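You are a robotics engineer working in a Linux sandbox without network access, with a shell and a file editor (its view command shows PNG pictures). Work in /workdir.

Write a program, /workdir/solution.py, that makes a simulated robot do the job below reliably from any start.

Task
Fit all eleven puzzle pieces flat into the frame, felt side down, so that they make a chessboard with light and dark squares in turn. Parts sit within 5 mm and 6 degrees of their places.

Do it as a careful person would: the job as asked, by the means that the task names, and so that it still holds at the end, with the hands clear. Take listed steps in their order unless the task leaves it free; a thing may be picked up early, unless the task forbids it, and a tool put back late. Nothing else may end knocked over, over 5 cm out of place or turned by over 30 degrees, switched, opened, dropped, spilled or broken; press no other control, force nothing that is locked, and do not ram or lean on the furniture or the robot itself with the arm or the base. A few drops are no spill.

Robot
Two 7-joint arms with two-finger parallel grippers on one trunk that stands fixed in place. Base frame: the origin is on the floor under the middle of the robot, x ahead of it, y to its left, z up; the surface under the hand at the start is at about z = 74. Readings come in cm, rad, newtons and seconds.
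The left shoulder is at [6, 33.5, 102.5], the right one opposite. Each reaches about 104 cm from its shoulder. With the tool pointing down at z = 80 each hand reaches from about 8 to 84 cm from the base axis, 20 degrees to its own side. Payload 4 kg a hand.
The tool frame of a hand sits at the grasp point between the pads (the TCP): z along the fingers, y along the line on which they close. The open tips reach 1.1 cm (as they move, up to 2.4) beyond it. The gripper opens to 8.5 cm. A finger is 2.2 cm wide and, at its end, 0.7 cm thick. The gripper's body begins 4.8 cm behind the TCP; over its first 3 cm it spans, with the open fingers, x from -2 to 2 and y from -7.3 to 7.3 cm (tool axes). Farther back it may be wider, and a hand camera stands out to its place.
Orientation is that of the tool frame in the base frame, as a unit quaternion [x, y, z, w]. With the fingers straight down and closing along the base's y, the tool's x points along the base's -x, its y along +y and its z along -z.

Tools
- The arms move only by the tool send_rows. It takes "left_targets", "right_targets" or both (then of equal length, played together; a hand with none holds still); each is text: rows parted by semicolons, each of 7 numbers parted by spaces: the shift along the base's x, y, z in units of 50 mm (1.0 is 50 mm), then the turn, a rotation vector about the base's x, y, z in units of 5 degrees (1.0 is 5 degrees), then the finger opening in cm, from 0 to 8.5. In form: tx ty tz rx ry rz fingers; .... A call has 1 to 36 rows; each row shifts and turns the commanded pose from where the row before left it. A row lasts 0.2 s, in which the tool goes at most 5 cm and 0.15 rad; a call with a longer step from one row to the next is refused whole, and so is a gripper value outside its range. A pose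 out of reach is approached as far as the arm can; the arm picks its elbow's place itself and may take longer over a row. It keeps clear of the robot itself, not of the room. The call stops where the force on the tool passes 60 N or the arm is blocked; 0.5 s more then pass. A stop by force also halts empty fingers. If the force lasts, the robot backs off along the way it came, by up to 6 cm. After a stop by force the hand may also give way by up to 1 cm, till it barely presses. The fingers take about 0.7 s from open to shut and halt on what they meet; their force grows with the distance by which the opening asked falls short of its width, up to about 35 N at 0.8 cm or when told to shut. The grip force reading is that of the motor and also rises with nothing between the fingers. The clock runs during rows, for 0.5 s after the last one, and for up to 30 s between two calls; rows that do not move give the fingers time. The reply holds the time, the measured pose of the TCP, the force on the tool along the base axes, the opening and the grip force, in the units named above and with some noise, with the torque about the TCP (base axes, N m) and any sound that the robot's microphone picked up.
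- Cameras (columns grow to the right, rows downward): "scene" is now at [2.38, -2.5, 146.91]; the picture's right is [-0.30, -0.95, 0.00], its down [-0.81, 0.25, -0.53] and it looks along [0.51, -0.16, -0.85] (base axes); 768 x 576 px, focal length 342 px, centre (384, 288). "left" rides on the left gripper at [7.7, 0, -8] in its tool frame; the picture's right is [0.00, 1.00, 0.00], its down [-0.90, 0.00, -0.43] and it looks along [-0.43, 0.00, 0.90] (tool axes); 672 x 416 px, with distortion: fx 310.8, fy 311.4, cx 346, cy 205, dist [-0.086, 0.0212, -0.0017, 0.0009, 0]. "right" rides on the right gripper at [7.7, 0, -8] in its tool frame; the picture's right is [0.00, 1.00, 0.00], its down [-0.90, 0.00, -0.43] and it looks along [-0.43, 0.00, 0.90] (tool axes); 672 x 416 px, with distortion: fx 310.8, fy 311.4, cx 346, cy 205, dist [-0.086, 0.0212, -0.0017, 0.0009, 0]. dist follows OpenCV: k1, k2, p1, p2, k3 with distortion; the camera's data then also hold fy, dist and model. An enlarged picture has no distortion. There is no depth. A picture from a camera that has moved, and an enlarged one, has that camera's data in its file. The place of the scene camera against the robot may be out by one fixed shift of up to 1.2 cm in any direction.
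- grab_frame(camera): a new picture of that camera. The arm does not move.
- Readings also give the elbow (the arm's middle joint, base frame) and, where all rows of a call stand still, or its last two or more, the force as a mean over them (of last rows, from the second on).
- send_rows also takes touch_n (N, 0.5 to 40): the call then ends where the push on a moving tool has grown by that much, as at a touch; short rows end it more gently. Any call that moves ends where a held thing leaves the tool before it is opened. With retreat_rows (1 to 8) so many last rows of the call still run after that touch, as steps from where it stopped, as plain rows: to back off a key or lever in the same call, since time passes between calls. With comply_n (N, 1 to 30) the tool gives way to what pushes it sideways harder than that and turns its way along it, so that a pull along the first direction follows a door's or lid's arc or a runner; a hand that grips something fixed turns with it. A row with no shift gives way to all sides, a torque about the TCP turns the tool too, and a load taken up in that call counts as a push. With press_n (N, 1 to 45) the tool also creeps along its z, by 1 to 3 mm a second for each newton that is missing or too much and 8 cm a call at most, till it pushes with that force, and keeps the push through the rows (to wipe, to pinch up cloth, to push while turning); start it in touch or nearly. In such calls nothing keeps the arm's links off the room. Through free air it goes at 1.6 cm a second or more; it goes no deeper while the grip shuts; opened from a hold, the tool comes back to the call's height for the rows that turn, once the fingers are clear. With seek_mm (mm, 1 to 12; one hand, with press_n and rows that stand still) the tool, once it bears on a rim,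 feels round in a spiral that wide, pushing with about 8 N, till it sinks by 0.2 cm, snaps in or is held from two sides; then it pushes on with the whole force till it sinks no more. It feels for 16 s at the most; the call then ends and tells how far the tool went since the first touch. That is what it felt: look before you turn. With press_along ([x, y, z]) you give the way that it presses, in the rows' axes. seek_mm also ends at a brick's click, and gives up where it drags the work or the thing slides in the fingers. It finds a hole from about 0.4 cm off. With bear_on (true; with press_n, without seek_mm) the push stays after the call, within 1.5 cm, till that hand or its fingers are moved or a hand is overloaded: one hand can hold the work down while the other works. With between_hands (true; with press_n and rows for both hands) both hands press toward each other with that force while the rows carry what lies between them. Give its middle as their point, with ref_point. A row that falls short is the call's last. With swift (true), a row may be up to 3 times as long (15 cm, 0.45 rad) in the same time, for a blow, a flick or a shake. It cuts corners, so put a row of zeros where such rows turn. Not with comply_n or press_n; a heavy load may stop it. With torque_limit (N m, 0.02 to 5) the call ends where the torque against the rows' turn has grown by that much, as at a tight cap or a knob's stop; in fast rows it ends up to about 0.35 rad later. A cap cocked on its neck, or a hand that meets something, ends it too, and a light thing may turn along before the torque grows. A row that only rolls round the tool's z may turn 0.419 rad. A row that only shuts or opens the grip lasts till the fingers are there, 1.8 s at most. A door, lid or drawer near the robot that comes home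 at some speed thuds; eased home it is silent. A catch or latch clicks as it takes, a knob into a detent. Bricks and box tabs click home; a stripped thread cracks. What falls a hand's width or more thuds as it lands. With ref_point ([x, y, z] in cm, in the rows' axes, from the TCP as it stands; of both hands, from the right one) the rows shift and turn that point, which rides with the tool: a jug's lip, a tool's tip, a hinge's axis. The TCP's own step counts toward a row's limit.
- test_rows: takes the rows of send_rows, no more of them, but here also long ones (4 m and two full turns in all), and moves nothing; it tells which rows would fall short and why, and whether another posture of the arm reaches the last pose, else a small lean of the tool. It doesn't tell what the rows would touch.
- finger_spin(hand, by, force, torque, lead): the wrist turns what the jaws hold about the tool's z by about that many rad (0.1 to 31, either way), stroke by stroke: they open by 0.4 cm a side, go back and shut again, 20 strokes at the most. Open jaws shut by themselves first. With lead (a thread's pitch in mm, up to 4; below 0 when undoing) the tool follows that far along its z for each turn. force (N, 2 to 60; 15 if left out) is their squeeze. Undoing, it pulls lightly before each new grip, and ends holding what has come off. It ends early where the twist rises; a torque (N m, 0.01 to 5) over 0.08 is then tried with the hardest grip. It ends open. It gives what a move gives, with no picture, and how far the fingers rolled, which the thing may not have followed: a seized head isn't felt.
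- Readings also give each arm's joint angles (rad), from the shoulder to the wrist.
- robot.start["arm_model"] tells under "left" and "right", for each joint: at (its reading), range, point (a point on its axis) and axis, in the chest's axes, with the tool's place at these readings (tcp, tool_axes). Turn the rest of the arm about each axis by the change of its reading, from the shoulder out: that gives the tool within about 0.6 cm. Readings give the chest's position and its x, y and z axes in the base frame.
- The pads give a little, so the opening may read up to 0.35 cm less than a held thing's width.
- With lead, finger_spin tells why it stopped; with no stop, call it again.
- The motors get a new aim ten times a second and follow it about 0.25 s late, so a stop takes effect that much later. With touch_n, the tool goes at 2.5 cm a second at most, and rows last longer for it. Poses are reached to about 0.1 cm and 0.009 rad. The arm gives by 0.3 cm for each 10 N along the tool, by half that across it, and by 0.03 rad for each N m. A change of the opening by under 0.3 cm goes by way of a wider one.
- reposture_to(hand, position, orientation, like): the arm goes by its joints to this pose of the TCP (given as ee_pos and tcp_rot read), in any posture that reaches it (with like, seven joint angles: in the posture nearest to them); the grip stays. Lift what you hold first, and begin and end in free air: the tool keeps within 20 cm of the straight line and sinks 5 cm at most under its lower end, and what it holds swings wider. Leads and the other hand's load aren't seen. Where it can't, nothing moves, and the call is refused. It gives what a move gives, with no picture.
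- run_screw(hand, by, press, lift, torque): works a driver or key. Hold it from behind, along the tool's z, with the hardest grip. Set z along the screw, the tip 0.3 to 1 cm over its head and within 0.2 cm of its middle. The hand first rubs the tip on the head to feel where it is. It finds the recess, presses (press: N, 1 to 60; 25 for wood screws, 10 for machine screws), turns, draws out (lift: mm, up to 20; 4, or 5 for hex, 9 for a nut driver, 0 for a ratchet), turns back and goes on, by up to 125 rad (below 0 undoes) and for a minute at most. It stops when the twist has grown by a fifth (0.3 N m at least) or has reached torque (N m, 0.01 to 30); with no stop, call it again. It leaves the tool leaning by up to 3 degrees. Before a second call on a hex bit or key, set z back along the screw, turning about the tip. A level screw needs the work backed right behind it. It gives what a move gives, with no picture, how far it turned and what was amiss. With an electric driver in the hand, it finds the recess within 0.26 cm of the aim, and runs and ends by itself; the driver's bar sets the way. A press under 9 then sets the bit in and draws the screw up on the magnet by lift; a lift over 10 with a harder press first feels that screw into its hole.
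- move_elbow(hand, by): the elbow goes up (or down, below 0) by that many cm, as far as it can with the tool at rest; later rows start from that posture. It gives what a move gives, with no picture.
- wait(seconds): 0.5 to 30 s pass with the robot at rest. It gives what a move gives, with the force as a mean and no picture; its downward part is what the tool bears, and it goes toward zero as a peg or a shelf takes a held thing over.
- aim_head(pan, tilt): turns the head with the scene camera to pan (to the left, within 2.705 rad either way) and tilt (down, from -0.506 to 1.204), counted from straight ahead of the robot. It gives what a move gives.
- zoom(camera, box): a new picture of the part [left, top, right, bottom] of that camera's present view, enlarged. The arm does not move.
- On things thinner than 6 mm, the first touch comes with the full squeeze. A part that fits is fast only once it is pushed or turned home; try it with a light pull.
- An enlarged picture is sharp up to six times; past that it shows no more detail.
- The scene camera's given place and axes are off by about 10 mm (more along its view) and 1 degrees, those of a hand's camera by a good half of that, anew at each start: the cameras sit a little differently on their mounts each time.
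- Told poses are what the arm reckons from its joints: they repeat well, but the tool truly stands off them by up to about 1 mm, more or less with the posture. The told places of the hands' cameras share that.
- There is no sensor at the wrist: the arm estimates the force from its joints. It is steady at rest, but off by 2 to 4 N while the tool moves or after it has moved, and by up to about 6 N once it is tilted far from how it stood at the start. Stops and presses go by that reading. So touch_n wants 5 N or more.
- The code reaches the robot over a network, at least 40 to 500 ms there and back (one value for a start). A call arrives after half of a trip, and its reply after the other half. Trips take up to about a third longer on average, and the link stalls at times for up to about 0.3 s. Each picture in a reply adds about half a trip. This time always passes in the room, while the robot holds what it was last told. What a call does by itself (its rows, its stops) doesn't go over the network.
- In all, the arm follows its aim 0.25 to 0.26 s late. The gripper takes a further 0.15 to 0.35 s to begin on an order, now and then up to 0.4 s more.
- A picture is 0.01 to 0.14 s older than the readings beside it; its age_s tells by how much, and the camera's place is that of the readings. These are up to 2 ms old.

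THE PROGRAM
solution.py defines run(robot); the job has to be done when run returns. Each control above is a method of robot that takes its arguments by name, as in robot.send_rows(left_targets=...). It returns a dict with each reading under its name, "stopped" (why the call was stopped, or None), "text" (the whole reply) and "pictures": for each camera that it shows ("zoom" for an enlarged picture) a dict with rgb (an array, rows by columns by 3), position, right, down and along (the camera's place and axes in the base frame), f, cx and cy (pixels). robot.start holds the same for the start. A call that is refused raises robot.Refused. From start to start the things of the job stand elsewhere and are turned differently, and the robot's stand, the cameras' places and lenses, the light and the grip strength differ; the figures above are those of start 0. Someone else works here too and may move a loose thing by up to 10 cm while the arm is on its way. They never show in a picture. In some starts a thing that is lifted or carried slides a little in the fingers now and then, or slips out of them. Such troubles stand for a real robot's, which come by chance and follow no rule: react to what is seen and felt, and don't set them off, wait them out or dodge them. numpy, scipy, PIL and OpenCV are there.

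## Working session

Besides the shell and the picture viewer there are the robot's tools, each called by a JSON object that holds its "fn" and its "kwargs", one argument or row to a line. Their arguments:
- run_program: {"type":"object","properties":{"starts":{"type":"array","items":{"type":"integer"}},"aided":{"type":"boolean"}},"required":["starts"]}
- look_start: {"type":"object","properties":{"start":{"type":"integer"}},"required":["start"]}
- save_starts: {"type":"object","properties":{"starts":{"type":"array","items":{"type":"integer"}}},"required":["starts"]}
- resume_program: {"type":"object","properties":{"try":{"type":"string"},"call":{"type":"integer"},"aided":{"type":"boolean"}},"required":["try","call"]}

Start 0 reads:
clock: 0.0
left_ee_pos: [42.56, 17.43, 106.45]
left_tcp_rot: [0.0, 1.0, 0.0, 0.0]
left_contact_force: [0.0, 0.0, 0.0]
left_moment: [0.0, 0.0, 0.0]
left_grip_width: 8.53
left_gripper_force: 0.1
left_joint angles: [0.047, 0.246, -0.456, 1.545, 0.11, 1.377, 2.63]
left_elbow: [15.99, 33.11, 143.42]
right_ee_pos: [49.81, -21.77, 105.02]
right_tcp_rot: [0.001, 1.0, 0.0, 0.0]
right_contact_force: [0.0, 0.0, 0.0]
right_moment: [0.0, 0.0, 0.0]
right_grip_width: 8.53
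right_gripper_force: 0.1
right_joint angles: [-0.349, 0.52, -0.997, 1.393, 0.433, 1.457, 2.508]
right_elbow: [24.9, -40.8, 139.3]
chest position: [0.01, -0.0, 102.46]
chest axes: [[1.0, -0.0004, 0.0], [0.0004, 1.0, 0.0], [0.0, 0.0, 1.0]]
head pan, tilt: [-0.302, 1.007]
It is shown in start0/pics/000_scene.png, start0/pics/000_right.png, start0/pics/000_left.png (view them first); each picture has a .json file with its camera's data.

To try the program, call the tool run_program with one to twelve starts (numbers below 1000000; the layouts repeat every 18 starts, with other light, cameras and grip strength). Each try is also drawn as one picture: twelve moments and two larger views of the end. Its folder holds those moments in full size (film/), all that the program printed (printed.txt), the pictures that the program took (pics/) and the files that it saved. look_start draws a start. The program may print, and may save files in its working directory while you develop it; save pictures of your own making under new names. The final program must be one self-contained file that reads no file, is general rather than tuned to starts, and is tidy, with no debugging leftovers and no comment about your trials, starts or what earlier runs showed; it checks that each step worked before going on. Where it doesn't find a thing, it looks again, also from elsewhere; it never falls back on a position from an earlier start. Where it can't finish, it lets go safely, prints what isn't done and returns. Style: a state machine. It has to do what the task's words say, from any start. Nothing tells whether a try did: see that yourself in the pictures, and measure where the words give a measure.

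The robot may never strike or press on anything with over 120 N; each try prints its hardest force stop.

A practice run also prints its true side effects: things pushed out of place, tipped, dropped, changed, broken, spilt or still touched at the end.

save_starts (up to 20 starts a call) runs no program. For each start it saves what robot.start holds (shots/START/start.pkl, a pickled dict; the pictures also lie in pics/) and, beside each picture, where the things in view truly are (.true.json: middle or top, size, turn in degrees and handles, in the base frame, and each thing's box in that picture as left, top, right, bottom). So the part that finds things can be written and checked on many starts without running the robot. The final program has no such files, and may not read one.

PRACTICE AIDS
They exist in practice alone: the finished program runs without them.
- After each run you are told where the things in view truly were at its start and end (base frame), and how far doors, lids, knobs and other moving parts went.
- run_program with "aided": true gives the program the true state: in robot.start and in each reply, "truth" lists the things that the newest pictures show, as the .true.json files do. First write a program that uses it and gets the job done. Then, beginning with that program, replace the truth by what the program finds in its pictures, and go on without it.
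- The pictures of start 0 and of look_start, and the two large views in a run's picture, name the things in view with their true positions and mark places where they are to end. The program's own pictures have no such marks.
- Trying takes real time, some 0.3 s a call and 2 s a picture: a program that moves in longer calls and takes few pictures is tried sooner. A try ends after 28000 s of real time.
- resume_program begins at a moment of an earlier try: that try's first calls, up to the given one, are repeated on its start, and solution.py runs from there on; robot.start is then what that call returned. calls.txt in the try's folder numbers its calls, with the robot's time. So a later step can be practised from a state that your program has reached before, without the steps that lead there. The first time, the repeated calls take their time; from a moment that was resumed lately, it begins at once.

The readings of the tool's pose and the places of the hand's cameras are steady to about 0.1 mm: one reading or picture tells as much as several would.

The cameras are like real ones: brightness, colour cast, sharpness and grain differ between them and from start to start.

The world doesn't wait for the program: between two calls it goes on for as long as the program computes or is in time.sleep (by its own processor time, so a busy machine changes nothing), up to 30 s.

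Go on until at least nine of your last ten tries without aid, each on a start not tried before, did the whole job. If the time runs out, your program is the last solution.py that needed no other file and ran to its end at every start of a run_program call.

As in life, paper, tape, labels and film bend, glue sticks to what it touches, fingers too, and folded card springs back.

```bash
cd /workdir; ls -laR . | head -50; cat start0/pics/*.json; nproc; free -g; python3 -c "import cv2, numpy, scipy; print(cv2.__version__, numpy.__version__, scipy.__version__)"; python3 --version
```

```text
.:
total 16
drwxr-xr-x  4 agent agent 4096 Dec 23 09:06 .
drwxr-xr-x 22 root  root  4096 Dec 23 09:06 ..
drwxr-xr-x  2 agent agent 4096 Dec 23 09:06 pics
drwxr-xr-x  3 agent agent 4096 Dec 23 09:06 start0

./pics:
total 8
drwxr-xr-x 2 agent agent 4096 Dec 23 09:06 .
drwxr-xr-x 4 agent agent 4096 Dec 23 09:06 ..

./start0:
total 12
drwxr-xr-x 3 agent agent 4096 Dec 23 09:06 .
drwxr-xr-x 4 agent agent 4096 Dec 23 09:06 ..
drwxr-xr-x 2 agent agent 4096 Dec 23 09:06 pics

./start0/pics:
total 1300
drwxr-xr-x 2 agent agent   4096 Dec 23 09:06 .
drwxr-xr-x 3 agent agent   4096 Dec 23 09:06 ..
-rw-r--r-- 1 agent agent    272 Jan  1  1970 000_left.json
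-rw-r--r-- 1 agent agent 283271 Jan  1  1970 000_left.png
-rw-r--r-- 1 agent agent    271 Jan  1  1970 000_right.json
-rw-r--r-- 1 agent agent 420887 Jan  1  1970 000_right.png
-rw-r--r-- 1 agent agent    193 Jan  1  1970 000_scene.json
-rw-r--r-- 1 agent agent 598985 Jan  1  1970 000_scene.png
{"position": [34.98, 17.44, 114.45], "right": [-0.0002, 1.0, 0.0016], "down": [0.9029, -0.0006, 0.4298], "along": [0.4298, 0.0016, -0.9029], "f": 310.8, "cx": 346.0, "cy": 205.0, "fy": 311.4, "dist": [-0.086, 0.0212, -0.0017, 0.0009, 0], "model": "radial", "age_s": 0.044}{"position": [42.1, -21.81, 112.95], "right": [0.0008, 1.0, 0.0026], "down": [0.9026, -0.0019, 0.4306], "along": [0.4306, 0.0021, -0.9026], "f": 310.8, "cx": 346.0, "cy": 205.0, "fy": 311.4, "dist": [-0.086, 0.0212, -0.0017, 0.0009, 0], "model": "radial", "age_s": 0.033}{"position": [2.38, -2.5, 146.91], "right": [-0.2983, -0.9545, 0.0], "down": [-0.807, 0.2522, -0.534], "along": [0.5097, -0.1593, -0.8455], "f": 341.8, "cx": 384.0, "cy": 288.0, "age_s": 0.021}2
               total        used        free      shared  buff/cache   available
Mem:               3           0           3           0           0           3
Swap:              0           0           0
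4.12.0 2.3.5 1.16.1
Python 3.13.15
```

View /workdir/start0/pics/000_scene.png

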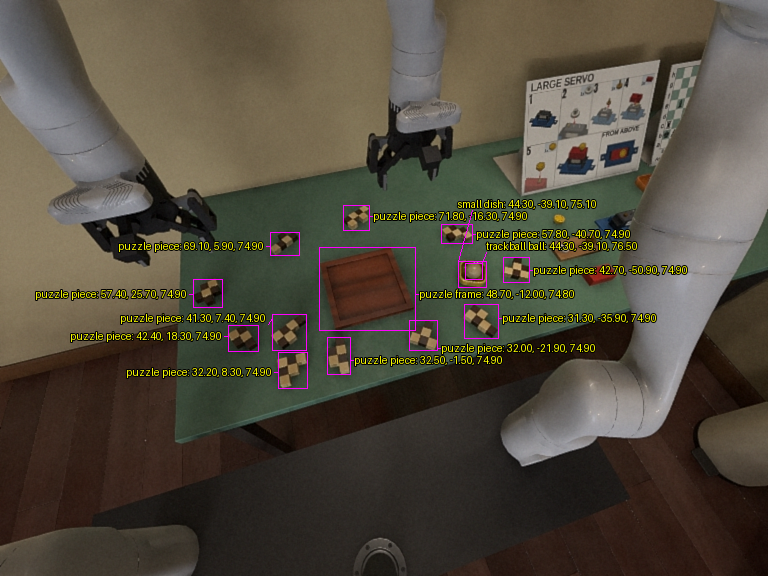

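View /workdir/start0/pics/000_right.png

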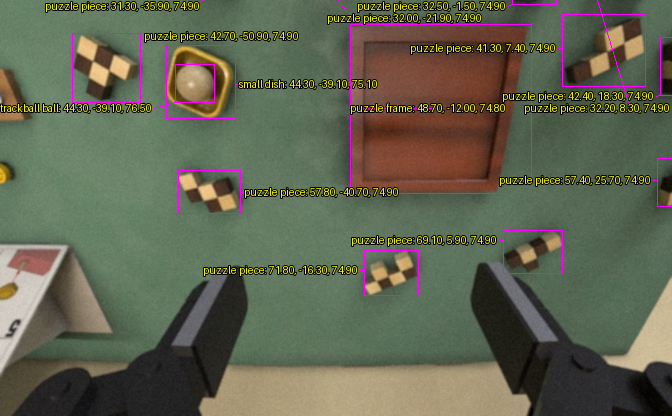

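View /workdir/start0/pics/000_left.png

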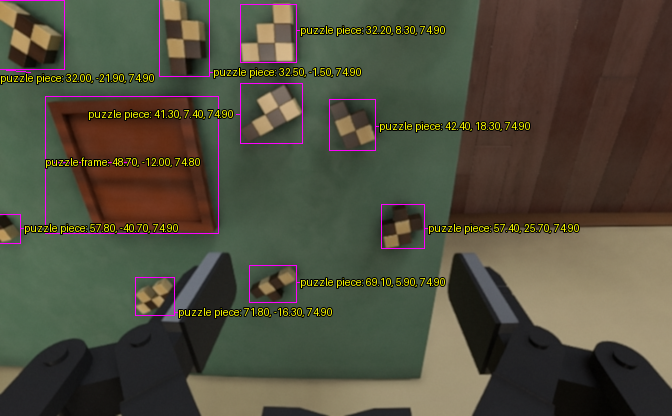

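{"fn": "save_starts", "kwargs": {
  "starts": [0,1,2,3,4,5,6,7,8,9,10,11,12,13,14,15,16,17]
}}

```text
shots/0: start.pkl, pics/000_scene.true.json, pics/000_right.true.json, pics/000_left.true.json
shots/1: start.pkl, pics/000_scene.true.json, pics/000_right.true.json, pics/000_left.true.json
shots/2: start.pkl, pics/000_scene.true.json, pics/000_right.true.json, pics/000_left.true.json
shots/3: start.pkl, pics/000_scene.true.json, pics/000_right.true.json, pics/000_left.true.json
shots/4: start.pkl, pics/000_scene.true.json, pics/000_right.true.json, pics/000_left.true.json
shots/5: start.pkl, pics/000_scene.true.json, pics/000_right.true.json, pics/000_left.true.json
shots/6: start.pkl, pics/000_scene.true.json, pics/000_right.true.json, pics/000_left.true.json
shots/7: start.pkl, pics/000_scene.true.json, pics/000_right.true.json, pics/000_left.true.json
shots/8: start.pkl, pics/000_scene.true.json, pics/000_right.true.json, pics/000_left.true.json
shots/9: start.pkl, pics/000_scene.true.json, pics/000_right.true.json, pics/000_left.true.json
shots/10: start.pkl, pics/000_scene.true.json, pics/000_right.true.json, pics/000_left.true.json
shots/11: start.pkl, pics/000_scene.true.json, pics/000_right.true.json, pics/000_left.true.json
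shots/12: start.pkl, pics/000_scene.true.json, pics/000_right.true.json, pics/000_left.true.json
shots/13: start.pkl, pics/000_scene.true.json, pics/000_right.true.json, pics/000_left.true.json
shots/14: start.pkl, pics/000_scene.true.json, pics/000_right.true.json, pics/000_left.true.json
shots/15: start.pkl, pics/000_scene.true.json, pics/000_right.true.json, pics/000_left.true.json
shots/16: start.pkl, pics/000_scene.true.json, pics/000_right.true.json, pics/000_left.true.json
shots/17: start.pkl, pics/000_scene.true.json, pics/000_right.true.json, pics/000_left.true.json
```

{"fn": "look_start", "kwargs": {
  "start": 1
}}

```text
clock: 0.0
left_ee_pos: [44.03, 13.36, 107.22]
left_tcp_rot: [0.0, 1.0, 0.0, 0.0]
left_contact_force: [0.0, 0.0, 0.0]
left_moment: [0.0, 0.0, 0.0]
left_grip_width: 8.53
left_gripper_force: 0.2
left_joint angles: [0.113, 0.325, -0.511, 1.426, 0.159, 1.431, 2.517]
left_elbow: [19.21, 32.09, 142.42]
right_ee_pos: [46.81, -27.65, 102.31]
right_tcp_rot: [0.001, 1.0, 0.0, 0.001]
right_contact_force: [0.0, 0.0, 0.0]
right_moment: [0.0, 0.0, 0.0]
right_grip_width: 8.53
right_gripper_force: 0.0
right_joint angles: [-0.693, 0.674, -1.445, 1.588, 0.672, 1.478, 2.349]
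right_elbow: [25.1, -50.31, 135.7]
chest position: [-0.01, -0.01, 102.47]
chest axes: [[1.0, -0.0004, 0.0], [0.0004, 1.0, 0.0], [0.0, 0.0, 1.0]]
head pan, tilt: [-0.286, 1.052]
pictures: runs/002_start1/pics/000_scene.png, runs/002_start1/pics/000_right.png, runs/002_start1/pics/000_left.png
```

```bash
cd /workdir; ls shots/0 shots/0/pics; python3 -c "
import json
d=json.load(open('shots/0/pics/000_scene.true.json'))
print(type(d))
for t in (d if isinstance(d,list) else d.items()): print(t)
import pickle
s=pickle.load(open('shots/0/start.pkl','rb'))
for k,v in s.items():
    if k!='pictures': print(k,':',v)
print({k:{kk:(vv if kk!='rgb' else vv.shape) for kk,vv in v.items()} for k,v in s['pictures'].items()})
"
```

```text
shots/0:
pics
start.pkl

shots/0/pics:
000_left.json
000_left.png
000_left.true.json
000_right.json
000_right.png
000_right.true.json
000_scene.json
000_scene.png
000_scene.true.json
<class 'dict'>
('time_s', 0.0)
('things', [{'name': 'puzzle frame', 'centre': [48.7, -12.0, 74.8], 'size': [19.3, 19.3, 1.6], 'yaw': -90.0, 'tilt': 0, 'foot_top_z': [74.0, 75.6], 'box': [319, 247, 415, 330]}, {'name': 'puzzle piece', 'centre': [32.5, -1.5, 74.9], 'size': [3.9, 7.9, 1.8], 'yaw': 86.0, 'tilt': 0, 'foot_top_z': [74.0, 75.8], 'box': [327, 337, 350, 374]}, {'name': 'puzzle piece', 'centre': [57.8, -40.7, 74.9], 'size': [5.9, 5.9, 1.8], 'yaw': 13.0, 'tilt': 0, 'foot_top_z': [74.0, 75.8], 'box': [441, 224, 472, 243]}, {'name': 'puzzle piece', 'centre': [71.8, -16.3, 74.9], 'size': [7.9, 3.9, 1.8], 'yaw': 116.0, 'tilt': 0, 'foot_top_z': [74.0, 75.8], 'box': [343, 205, 369, 230]}, {'name': 'puzzle piece', 'centre': [69.1, 5.9, 74.9], 'size': [3.9, 7.9, 1.8], 'yaw': -149.0, 'tilt': 0, 'foot_top_z': [74.0, 75.8], 'box': [270, 232, 299, 255]}, {'name': 'puzzle piece',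 'centre': [31.3, -35.9, 74.9], 'size': [3.9, 7.9, 1.8], 'yaw': -59.0, 'tilt': 0, 'foot_top_z': [74.0, 75.8], 'box': [464, 304, 498, 338]}, {'name': 'puzzle piece', 'centre': [42.4, 18.3, 74.9], 'size': [3.9, 5.9, 1.8], 'yaw': -68.0, 'tilt': 0, 'foot_top_z': [74.0, 75.8], 'box': [228, 325, 258, 351]}, {'name': 'puzzle piece', 'centre': [57.4, 25.7, 74.9], 'size': [5.9, 5.9, 1.8], 'yaw': 13.0, 'tilt': 0, 'foot_top_z': [74.0, 75.8], 'box': [193, 279, 222, 307]}, {'name': 'puzzle piece', 'centre': [42.7, -50.9, 74.9], 'size': [5.9, 5.9, 1.8], 'yaw': 146.0, 'tilt': 0, 'foot_top_z': [74.0, 75.8], 'box': [503, 257, 529, 282]}, {'name': 'puzzle piece', 'centre': [32.2, 8.3, 74.9], 'size': [5.9, 5.9, 1.8], 'yaw': -91.0, 'tilt': 0, 'foot_top_z': [74.0, 75.8], 'box': [278, 352, 307, 388]}, {'name': 'puzzle piece', 'centre': [32.0, -21.9, 74.9], 'size': [5.9, 5.9, 1.8], 'yaw': -127.0, 'tilt': 0, 'foot_top_z': [74.0, 75.8], 'box': [409, 320, 437, 350]}, {'name': 'puzzle piece', 'centre': [41.3, 7.4, 74.9], 'size': [7.9, 3.9, 1.8], 'yaw': -63.0, 'tilt': 0, 'foot_top_z': [74.0, 75.8], 'box': [272, 314, 306, 350]}, {'name': 'trackball ball', 'centre': [44.3, -39.1, 76.5], 'size': [4.0, 4.0, 4.0], 'yaw': 152.0, 'tilt': 0, 'foot_top_z': [74.5, 78.5], 'box': [465, 263, 482, 279]}, {'name': 'small dish', 'centre': [44.3, -39.1, 75.1], 'size': [6.6, 6.6, 2.2], 'yaw': -116.0, 'tilt': 0, 'foot_top_z': [74.0, 76.2], 'box': [458, 261, 486, 287]}])
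stopped : None
text : clock: 0.0
left_ee_pos: [42.56, 17.43, 106.45]
left_tcp_rot: [0.0, 1.0, 0.0, 0.0]
left_contact_force: [0.0, 0.0, 0.0]
left_moment: [0.0, 0.0, 0.0]
left_grip_width: 8.53
left_gripper_force: 0.1
left_joint angles: [0.047, 0.246, -0.456, 1.545, 0.11, 1.377, 2.63]
left_elbow: [15.99, 33.11, 143.42]
right_ee_pos: [49.81, -21.77, 105.02]
right_tcp_rot: [0.001, 1.0, 0.0, 0.0]
right_contact_force: [0.0, 0.0, 0.0]
right_moment: [0.0, 0.0, 0.0]
right_grip_width: 8.53
right_gripper_force: 0.1
right_joint angles: [-0.349, 0.52, -0.997, 1.393, 0.433, 1.457, 2.508]
right_elbow: [24.9, -40.8, 139.3]
chest position: [0.01, -0.0, 102.46]
chest axes: [[1.0, -0.0004, 0.0], [0.0004, 1.0, 0.0], [0.0, 0.0, 1.0]]
head pan, tilt: [-0.302, 1.007]
clock : 0.0
left_ee_pos : [42.56, 17.43, 106.45]
left_tcp_rot : [0.0, 1.0, 0.0, 0.0]
left_contact_force : [0.0, 0.0, 0.0]
left_moment : [0.0, 0.0, 0.0]
left_grip_width : 8.53
left_gripper_force : 0.1
left_joint angles : [0.047, 0.246, -0.456, 1.545, 0.11, 1.377, 2.63]
left_elbow : [15.99, 33.11, 143.42]
right_ee_pos : [49.81, -21.77, 105.02]
right_tcp_rot : [0.001, 1.0, 0.0, 0.0]
right_contact_force : [0.0, 0.0, 0.0]
right_moment : [0.0, 0.0, 0.0]
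right_grip_width : 8.53
right_gripper_force : 0.1
right_joint angles : [-0.349, 0.52, -0.997, 1.393, 0.433, 1.457, 2.508]
right_elbow : [24.9, -40.8, 139.3]
chest position : [0.01, -0.0, 102.46]
chest axes : [[1.0, -0.0004, 0.0], [0.0004, 1.0, 0.0], [0.0, 0.0, 1.0]]
head pan, tilt : [-0.302, 1.007]
arm_model : {'left': {'at': [0.04643, 0.24539, -0.45605, 1.54392, 0.10926, 1.37776, 2.63021], 'range': [[-3.05433, 3.05433], [-2.19911, 2.19911], [-3.05433, 3.05433], [0.03491, 2.53073], [-3.05433, 3.05433], [-2.04204, 2.04204], [-3.05433, 3.05433]], 'point': [[6.0, 33.0, -12.84], [6.03, 33.54, 0.0], [11.16, 33.94, 20.41], [15.96, 33.14, 40.88], [33.5, 22.57, 36.95], [42.56, 17.46, 34.92], [42.55, 17.45, 18.18]], 'axis': [[0.0, 0.0, -1.0], [0.0464, 0.9989, 0.0], [0.2426, -0.0113, 0.9701], [0.4685, 0.877, -0.107], [0.8557, -0.4805, -0.1919], [0.4896, 0.8719, 0.0], [0.0, 0.0, -1.0]], 'slides': [False, False, False, False, False, False, False], 'tcp': [42.55, 17.45, 3.97], 'tool_axes': [[-1.0, 0.0003, 0.0], [0.0003, 1.0, 0.0], [0.0, 0.0, -1.0]]}, 'right': {'at': [-0.34837, 0.52046, -0.99571, 1.39312, 0.43319, 1.45665, 2.50734], 'range': [[-3.05433, 3.05433], [-2.19911, 2.19911], [-3.05433, 3.05433], [0.03491, 2.53073], [-3.05433, 3.05433], [-2.04204, 2.04204], [-3.05433, 3.05433]], 'point': [[6.0, -33.0, -12.84], [5.82, -33.51, 0.0], [15.43, -37.68, 18.25], [24.95, -40.76, 36.77], [41.33, -28.03, 34.69], [49.8, -21.79, 33.49], [49.8, -21.76, 16.75]], 'axis': [[0.0, 0.0, 1.0], [0.3414, 0.9399, 0.0], [-0.4674, 0.1697, -0.8676], [-0.4987, 0.7597, 0.4173], [-0.8011, -0.5878, 0.1128], [-0.5916, 0.8063, 0.0002], [-0.0007, -0.0007, 1.0]], 'slides': [False, False, False, False, False, False, False], 'tcp': [49.81, -21.75, 2.54], 'tool_axes': [[-1.0, 0.0012, -0.0007], [0.0012, 1.0, 0.0007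], [0.0007, 0.0007, -1.0]]}}
{'scene': {'position': array([  2.38,  -2.5 , 146.91]), 'right': array([-0.2983, -0.9545,  0.    ]), 'down': array([-0.807 ,  0.2522, -0.534 ]), 'along': array([ 0.5097, -0.1593, -0.8455]), 'f': 341.8, 'cx': 384.0, 'cy': 288.0, 'age_s': 0.021, 'rgb': (576, 768, 3)}, 'right': {'position': array([ 42.1 , -21.81, 112.95]), 'right': array([8.0e-04, 1.0e+00, 2.6e-03]), 'down': array([ 0.9026, -0.0019,  0.4306]), 'along': array([ 0.4306,  0.0021, -0.9026]), 'f': 310.8, 'cx': 346.0, 'cy': 205.0, 'fy': 311.4, 'dist': array([-0.086 ,  0.0212, -0.0017,  0.0009,  0.    ]), 'model': 'radial', 'age_s': 0.033, 'rgb': (416, 672, 3)}, 'left': {'position': array([ 34.98,  17.44, 114.45]), 'right': array([-2.0e-04,  1.0e+00,  1.6e-03]), 'down': array([ 9.029e-01, -6.000e-04,  4.298e-01]), 'along': array([ 0.4298,  0.0016, -0.9029]), 'f': 310.8, 'cx': 346.0, 'cy': 205.0, 'fy': 311.4, 'dist': array([-0.086 ,  0.0212, -0.0017,  0.0009,  0.    ]), 'model': 'radial', 'age_s': 0.044, 'rgb': (416, 672, 3)}}
```

```bash
cd /workdir; mkdir -p tmp; python3 -c "
import cv2, numpy as np
for k in range(3):
    ims=[cv2.imread(f'shots/{i}/pics/000_scene.png') for i in range(6*k,6*k+6)]
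    ims=[im[100:480,64:704] for im in ims]
    cv2.imwrite(f'tmp/scenes{k}.png',np.vstack([np.hstack(ims[i:i+2]) for i in (0,2,4)]))
"
```

```text
(no output)
```

View /workdir/tmp/scenes0.png

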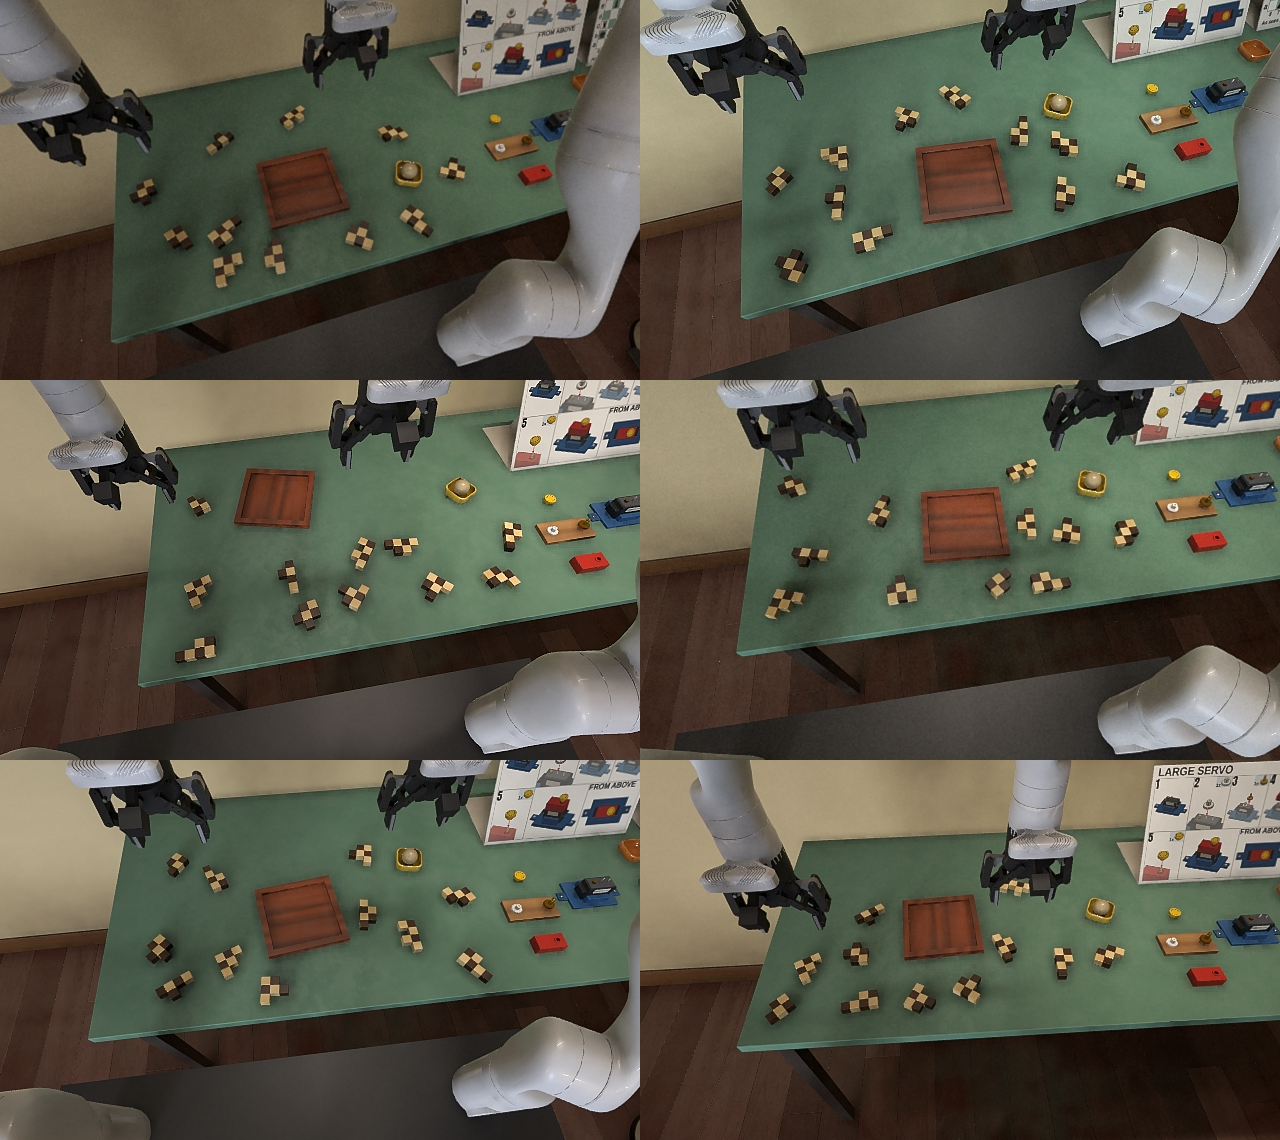

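View /workdir/tmp/scenes1.png

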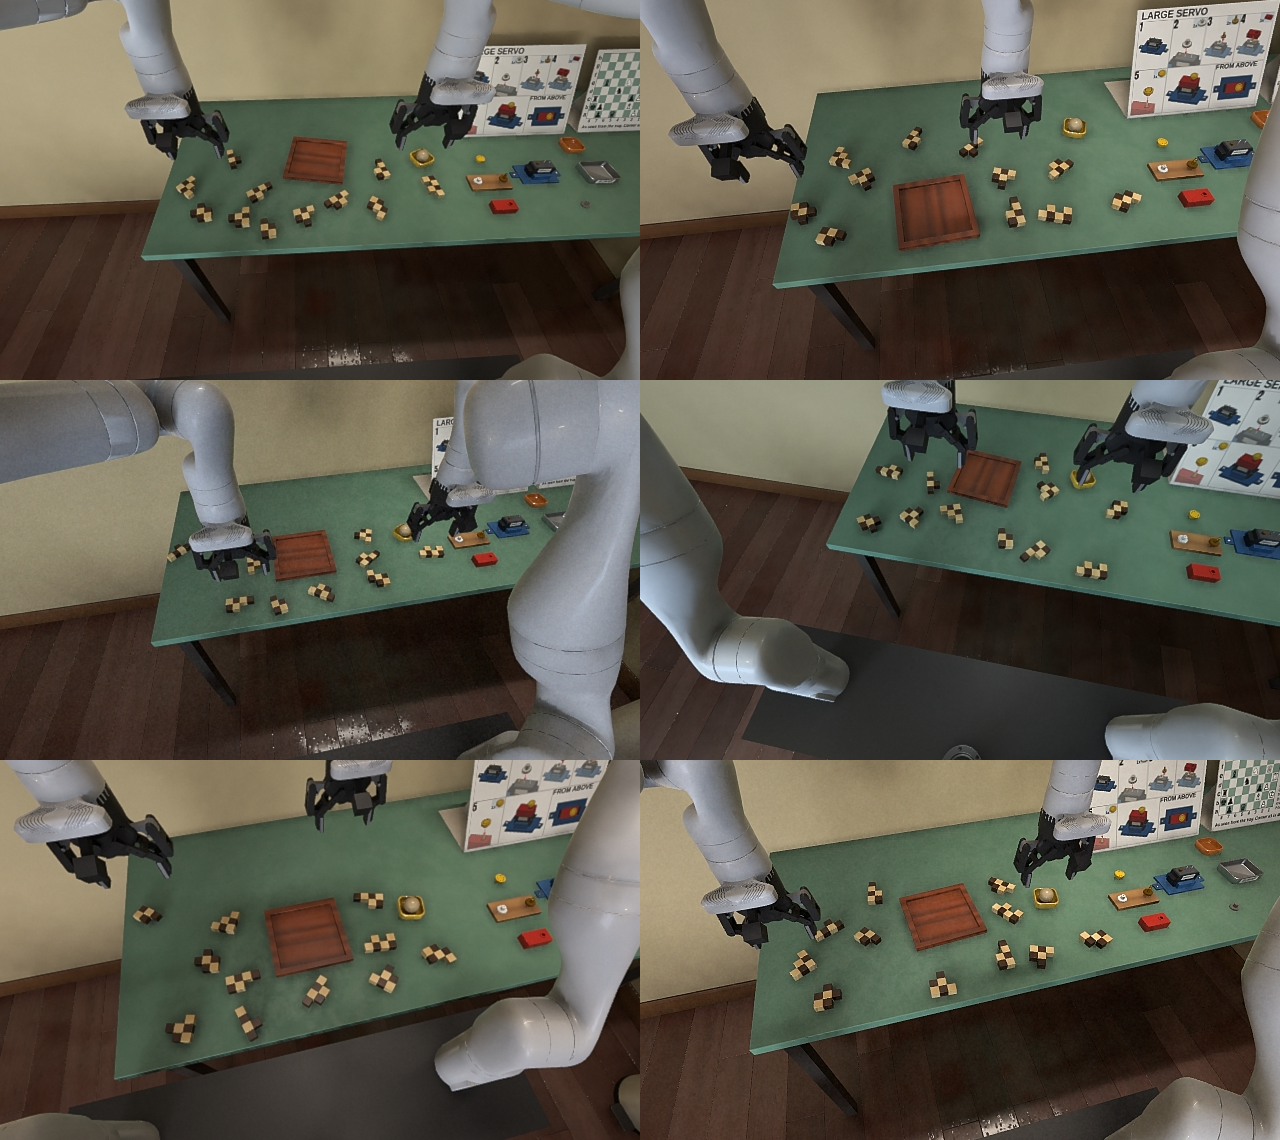

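View /workdir/tmp/scenes2.png

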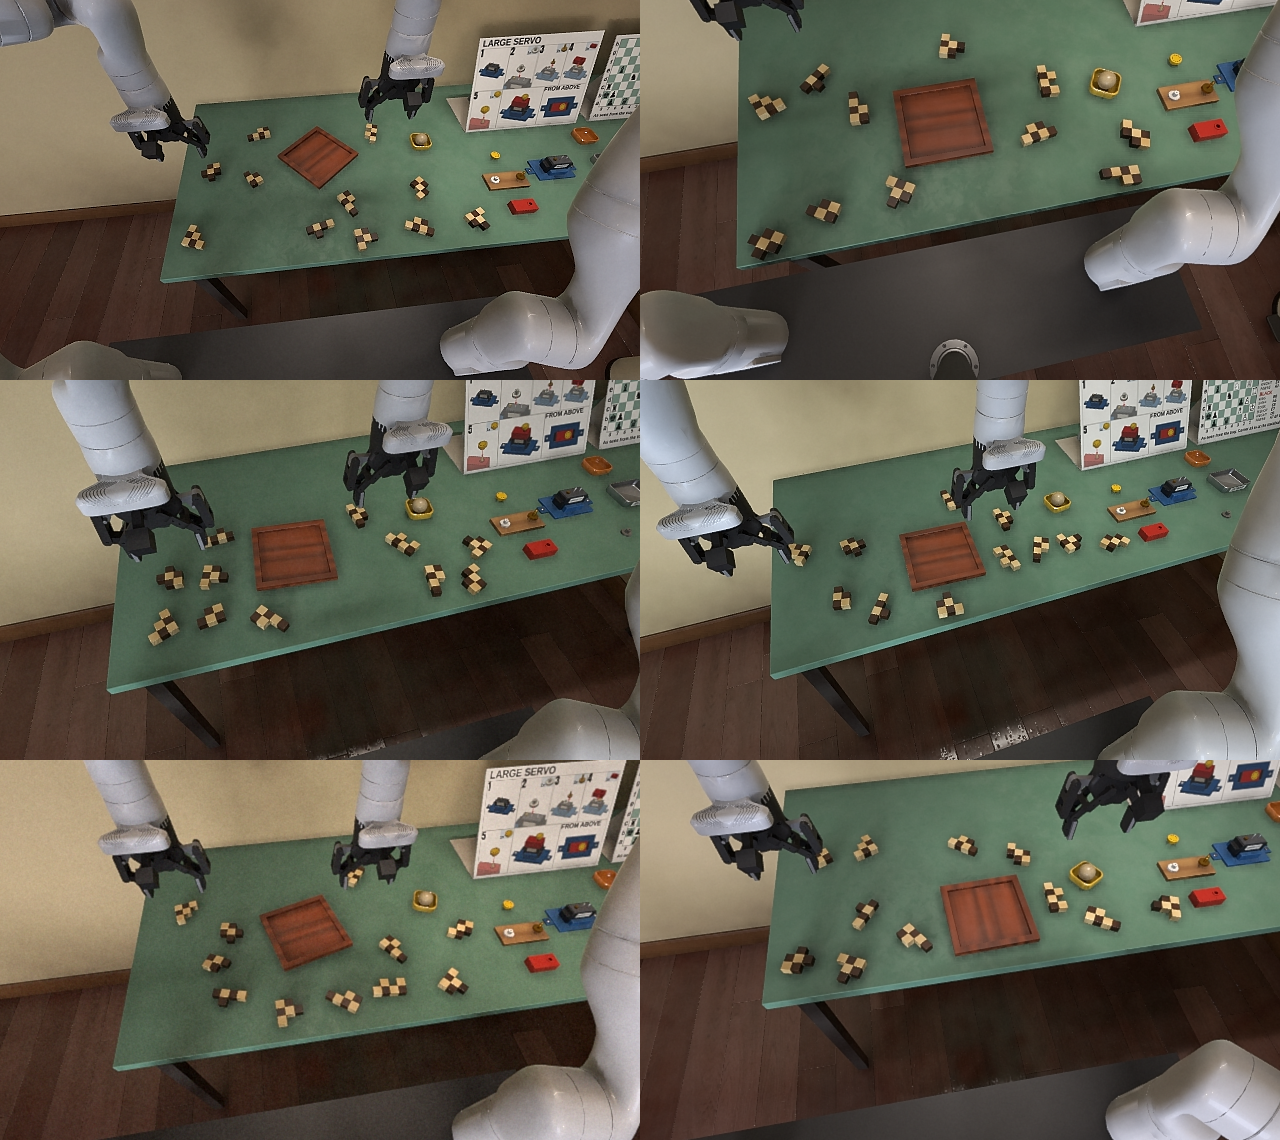

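```bash
cd /workdir; python3 -c "
import json,pickle
for i in range(18):
    th={}
    for c in ('scene','left','right'):
        for t in json.load(open(f'shots/{i}/pics/000_{c}.true.json'))['things']:
            th[(t['name'],tuple(t['centre']))]=t
    th=list(th.values())
    fr=[t for t in th if t['name']=='puzzle frame']
    ps=[t for t in th if t['name']=='puzzle piece']
    print(i,[(f['centre'],f['size'],f['yaw']) for f in fr],len(ps),'x',min(p['centre'][0] for p in ps),max(p['centre'][0] for p in ps),'y',min(p['centre'][1] for p in ps),max(p['centre'][1] for p in ps),'tilt',set(p['tilt'] for p in ps),set(p['centre'][2] for p in ps))
    print('    ',sorted(tuple(p['size'][:2]) for p in ps), set(p['size'][2] for p in ps))
    print('    ',[(t['name'],t['centre'],t['size']) for t in th if not t['name'].startswith('puzzle')])
"
```

```text
0 [([48.7, -12.0, 74.8], [19.3, 19.3, 1.6], -90.0)] 11 x 31.3 71.8 y -50.9 25.7 tilt {0} {74.9}
     [(3.9, 5.9), (3.9, 7.9), (3.9, 7.9), (3.9, 7.9), (5.9, 5.9), (5.9, 5.9), (5.9, 5.9), (5.9, 5.9), (5.9, 5.9), (7.9, 3.9), (7.9, 3.9)] {1.8}
     [('trackball ball', [44.3, -39.1, 76.5], [4.0, 4.0, 4.0]), ('small dish', [44.3, -39.1, 75.1], [6.6, 6.6, 2.2])]
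1 [([42.0, -15.4, 74.8], [19.3, 19.3, 1.6], -97.0)] 11 x 31.8 66.7 y -52.4 24.9 tilt {0} {74.9}
     [(3.9, 5.9), (3.9, 7.9), (3.9, 7.9), (3.9, 7.9), (5.9, 5.9), (5.9, 5.9), (5.9, 5.9), (5.9, 5.9), (5.9, 5.9), (7.9, 3.9), (7.9, 3.9)] {1.8}
     [('trackball ball', [55.8, -44.7, 76.5], [4.0, 4.0, 4.0]), ('small dish', [55.8, -44.7, 75.1], [6.6, 6.6, 2.2])]
2 [([68.6, 0.2, 74.8], [19.3, 19.3, 1.6], 166.0)] 11 x 29.7 69.6 y -55.9 21.2 tilt {0} {74.9}
     [(3.9, 5.9), (3.9, 7.9), (3.9, 7.9), (3.9, 7.9), (5.9, 5.9), (5.9, 5.9), (5.9, 5.9), (5.9, 5.9), (5.9, 5.9), (7.9, 3.9), (7.9, 3.9)] {1.8}
     []
3 [([53.3, -11.2, 74.8], [19.3, 19.3, 1.6], -94.0)] 11 x 35.4 70.7 y -47.4 29.5 tilt {0} {74.9}
     [(3.9, 5.9), (3.9, 7.9), (3.9, 7.9), (3.9, 7.9), (5.9, 5.9), (5.9, 5.9), (5.9, 5.9), (5.9, 5.9), (5.9, 5.9), (7.9, 3.9), (7.9, 3.9)] {1.8}
     [('trackball ball', [60.0, -44.4, 76.5], [4.0, 4.0, 4.0]), ('small dish', [60.0, -44.4, 75.1], [6.6, 6.6, 2.2]), ('new gear', [49.7, -61.0, 76.0], [2.5, 2.3, 1.6])]
4 [([49.4, -3.2, 74.8], [19.3, 19.3, 1.6], -82.0)] 11 x 30.5 68.7 y -43.2 29.7 tilt {0} {74.9}
     [(3.9, 5.9), (3.9, 7.9), (3.9, 7.9), (3.9, 7.9), (5.9, 5.9), (5.9, 5.9), (5.9, 5.9), (5.9, 5.9), (5.9, 5.9), (7.9, 3.9), (7.9, 3.9)] {1.8}
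     [('trackball ball', [63.4, -33.5, 76.5], [4.0, 4.0, 4.0]), ('small dish', [63.4, -33.5, 75.1], [6.6, 6.6, 2.2]), ('new gear', [44.7, -56.0, 76.0], [2.5, 2.3, 1.6])]
5 [([69.6, -0.2, 74.8], [19.3, 19.3, 1.6], 3.0)] 11 x 47.7 82.0 y -39.8 35.8 tilt {0} {74.9}
     [(3.9, 5.9), (3.9, 7.9), (3.9, 7.9), (3.9, 7.9), (5.9, 5.9), (5.9, 5.9), (5.9, 5.9), (5.9, 5.9), (5.9, 5.9), (7.9, 3.9), (7.9, 3.9)] {1.8}
     [('trackball ball', [71.7, -41.9, 76.5], [4.0, 4.0, 4.0]), ('small dish', [71.7, -41.9, 75.1], [6.6, 6.6, 2.2])]
6 [([77.7, -5.5, 74.8], [19.3, 19.3, 1.6], -101.0)] 11 x 51.1 79.3 y -41.2 34.3 tilt {0} {74.9}
     [(3.9, 5.9), (3.9, 7.9), (3.9, 7.9), (3.9, 7.9), (5.9, 5.9), (5.9, 5.9), (5.9, 5.9), (5.9, 5.9), (5.9, 5.9), (7.9, 3.9), (7.9, 3.9)] {1.8}
     [('trackball ball', [76.0, -41.1, 76.5], [4.0, 4.0, 4.0])]
7 [([54.7, 0.8, 74.8], [19.3, 19.3, 1.6], -176.0)] 11 x 49.6 81.4 y -47.5 33.6 tilt {0} {74.9}
     [(3.9, 5.9), (3.9, 7.9), (3.9, 7.9), (3.9, 7.9), (5.9, 5.9), (5.9, 5.9), (5.9, 5.9), (5.9, 5.9), (5.9, 5.9), (7.9, 3.9), (7.9, 3.9)] {1.8}
     []
8 [([73.7, -7.0, 74.8], [19.3, 19.3, 1.6], -90.0)] 11 x 55.1 85.7 y -49.5 34.4 tilt {0} {74.9}
     [(3.9, 5.9), (3.9, 7.9), (3.9, 7.9), (3.9, 7.9), (5.9, 5.9), (5.9, 5.9), (5.9, 5.9), (5.9, 5.9), (5.9, 5.9), (7.9, 3.9), (7.9, 3.9)] {1.8}
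     [('trackball ball', [76.6, -43.9, 76.5], [4.0, 4.0, 4.0]), ('small dish', [76.6, -43.9, 75.1], [6.6, 6.6, 2.2]), ('gear cover', [59.7, -65.0, 75.3], [6.8, 3.6, 2.6]), ('new gear', [69.7, -61.0, 76.0], [2.5, 2.3, 1.6])]
9 [([73.1, 7.2, 74.8], [19.3, 19.3, 1.6], -7.0)] 11 x 45.1 82.6 y -33.4 38.1 tilt {0} {74.9}
     [(3.9, 5.9), (3.9, 7.9), (3.9, 7.9), (3.9, 7.9), (5.9, 5.9), (5.9, 5.9), (5.9, 5.9), (5.9, 5.9), (5.9, 5.9), (7.9, 3.9), (7.9, 3.9)] {1.8}
     []
10 [([44.2, -8.7, 74.8], [19.3, 19.3, 1.6], -90.0)] 11 x 25.1 59.7 y -39.3 31.2 tilt {0} {74.9}
     [(3.9, 5.9), (3.9, 7.9), (3.9, 7.9), (3.9, 7.9), (5.9, 5.9), (5.9, 5.9), (5.9, 5.9), (5.9, 5.9), (5.9, 5.9), (7.9, 3.9), (7.9, 3.9)] {1.8}
     [('trackball ball', [46.0, -37.7, 76.5], [4.0, 4.0, 4.0]), ('small dish', [46.0, -37.7, 75.1], [6.6, 6.6, 2.2])]
11 [([72.1, -15.2, 74.8], [19.3, 19.3, 1.6], -85.0)] 11 x 50.2 85.5 y -52.2 22.4 tilt {0} {74.9}
     [(3.9, 5.9), (3.9, 7.9), (3.9, 7.9), (3.9, 7.9), (5.9, 5.9), (5.9, 5.9), (5.9, 5.9), (5.9, 5.9), (5.9, 5.9), (7.9, 3.9), (7.9, 3.9)] {1.8}
     [('trackball ball', [70.7, -45.3, 76.5], [4.0, 4.0, 4.0]), ('small dish', [70.7, -45.3, 75.1], [6.6, 6.6, 2.2]), ('new gear', [64.7, -66.0, 76.0], [2.5, 2.3, 1.6]), ('gear cover', [54.7, -70.0, 75.3], [6.8, 3.6, 2.6])]
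12 [([66.7, -7.2, 74.8], [19.3, 19.3, 1.6], 131.0)] 11 x 34.8 79.1 y -50.5 29.5 tilt {0} {74.9}
     [(3.9, 5.9), (3.9, 7.9), (3.9, 7.9), (3.9, 7.9), (5.9, 5.9), (5.9, 5.9), (5.9, 5.9), (5.9, 5.9), (5.9, 5.9), (7.9, 3.9), (7.9, 3.9)] {1.8}
     [('trackball ball', [68.6, -43.1, 76.5], [4.0, 4.0, 4.0]), ('small dish', [68.6, -43.1, 75.1], [6.6, 6.6, 2.2])]
13 [([43.7, -7.0, 74.8], [19.3, 19.3, 1.6], -90.0)] 11 x 22.9 63.9 y -48.6 32.0 tilt {0} {74.9}
     [(3.9, 5.9), (3.9, 7.9), (3.9, 7.9), (3.9, 7.9), (5.9, 5.9), (5.9, 5.9), (5.9, 5.9), (5.9, 5.9), (5.9, 5.9), (7.9, 3.9), (7.9, 3.9)] {1.8}
     [('trackball ball', [46.1, -46.5, 76.5], [4.0, 4.0, 4.0]), ('small dish', [46.1, -46.5, 75.1], [6.6, 6.6, 2.2])]
14 [([64.3, -9.8, 74.8], [19.3, 19.3, 1.6], -94.0)] 11 x 45.6 74.5 y -54.9 22.2 tilt {0} {74.9}
     [(3.9, 5.9), (3.9, 7.9), (3.9, 7.9), (3.9, 7.9), (5.9, 5.9), (5.9, 5.9), (5.9, 5.9), (5.9, 5.9), (5.9, 5.9), (7.9, 3.9), (7.9, 3.9)] {1.8}
     [('trackball ball', [70.8, -46.5, 76.5], [4.0, 4.0, 4.0]), ('small dish', [70.8, -46.5, 75.1], [6.6, 6.6, 2.2])]
15 [([65.5, -15.9, 74.8], [19.3, 19.3, 1.6], 88.0)] 11 x 49.7 86.1 y -62.6 21.2 tilt {0} {74.9}
     [(3.9, 5.9), (3.9, 7.9), (3.9, 7.9), (3.9, 7.9), (5.9, 5.9), (5.9, 5.9), (5.9, 5.9), (5.9, 5.9), (5.9, 5.9), (7.9, 3.9), (7.9, 3.9)] {1.8}
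     []
16 [([59.5, -7.0, 74.8], [19.3, 19.3, 1.6], 106.0)] 11 x 36.3 78.4 y -48.9 24.8 tilt {0} {74.9}
     [(3.9, 5.9), (3.9, 7.9), (3.9, 7.9), (3.9, 7.9), (5.9, 5.9), (5.9, 5.9), (5.9, 5.9), (5.9, 5.9), (5.9, 5.9), (7.9, 3.9), (7.9, 3.9)] {1.8}
     [('trackball ball', [64.5, -42.5, 76.5], [4.0, 4.0, 4.0]), ('small dish', [64.5, -42.5, 75.1], [6.6, 6.6, 2.2])]
17 [([54.1, -17.3, 74.8], [19.3, 19.3, 1.6], 2.0)] 11 x 44.4 80.4 y -59.0 25.3 tilt {0} {74.9}
     [(3.9, 5.9), (3.9, 7.9), (3.9, 7.9), (3.9, 7.9), (5.9, 5.9), (5.9, 5.9), (5.9, 5.9), (5.9, 5.9), (5.9, 5.9), (7.9, 3.9), (7.9, 3.9)] {1.8}
     [('trackball ball', [61.2, -43.7, 76.5], [4.0, 4.0, 4.0]), ('small dish', [61.2, -43.7, 75.1], [6.6, 6.6, 2.2])]
```

```bash
cd /workdir; cat > solution.py <<'EOF'
import numpy as np, time, pickle
from scipy.spatial.transform import Rotation as Ro
R0=np.diag([-1.,1,-1])
def rot(yaw,pitch=0):
    return Ro.from_euler('z',yaw,degrees=True).as_matrix()@Ro.from_euler('y',pitch,degrees=True).as_matrix()@R0
def run(robot):
    st={'r':robot.start}
    def move(h,p,R,g=8.5,**k):
        r=st['r']; p0=np.array(r[h+'_ee_pos']); Rc=Ro.from_quat(r[h+'_tcp_rot']).as_matrix()
        d=np.array(p)-p0; w=Ro.from_matrix(R@Rc.T).as_rotvec()
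        n=int(max(1,np.ceil(np.linalg.norm(d)/4),np.ceil(np.linalg.norm(w)/0.13)))
        row=' '.join('%.5f'%v for v in [*(d/5/n),*(np.degrees(w)/5/n),g])
        t=time.time()
        st['r']=robot.send_rows(**{h+'_targets':';'.join([row]*n)},**k)
        print('move',h,p,n,time.time()-t,list(st['r']['pictures']))
        print(st['r']['text'])
        return st['r']
    print([m for m in dir(robot) if not m.startswith('__')])
    th=robot.start['truth']
    print(th)
    th=th['things'] if isinstance(th,dict) else th
    fr=[t for t in th if t['name']=='puzzle frame'][0]
    ps=[t for t in th if t['name']=='puzzle piece']
    def look(h,c,z,yaw=0):
        R=rot(yaw,25.5)
        cam=np.array([c[0],c[1],z])
        move(h,cam-R@np.array([7.7,0,-8]),R)
    move('left',[42,35,106],rot(0))
    look('right',fr['centre'],98)
    t=time.time(); g=robot.grab_frame(camera='right'); print(time.time()-t, g['text'], g.keys())
    t=time.time(); z=robot.zoom(camera='right',box=[178,50,514,360]); print(time.time()-t, z['text'], {k:(v if k!='rgb' else v.shape) for k,v in z['pictures']['zoom'].items()})
    z=robot.zoom(camera='right',box=[200,60,312,130]); print({k:(v if k!='rgb' else v.shape) for k,v in z['pictures']['zoom'].items()})
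    z=robot.zoom(camera='right',box=[0,0,672,416]); print({k:(v if k!='rgb' else v.shape) for k,v in z['pictures']['zoom'].items()})
    for p in ps:
        if p['centre'][1]<0:
            look('right',p['centre'],98)
            z=robot.zoom(camera='right',box=[266,135,426,275])
    move('right',[45,-35,106],rot(0))
    for p in ps:
        if p['centre'][1]>=0:
            look('left',p['centre'],98)
            z=robot.zoom(camera='left',box=[266,135,426,275])
    z=robot.zoom(camera='scene',box=[284,200,484,350]); print({k:(v if k!='rgb' else v.shape) for k,v in z['pictures']['zoom'].items()})
EOF
```

```text
(no output)
```

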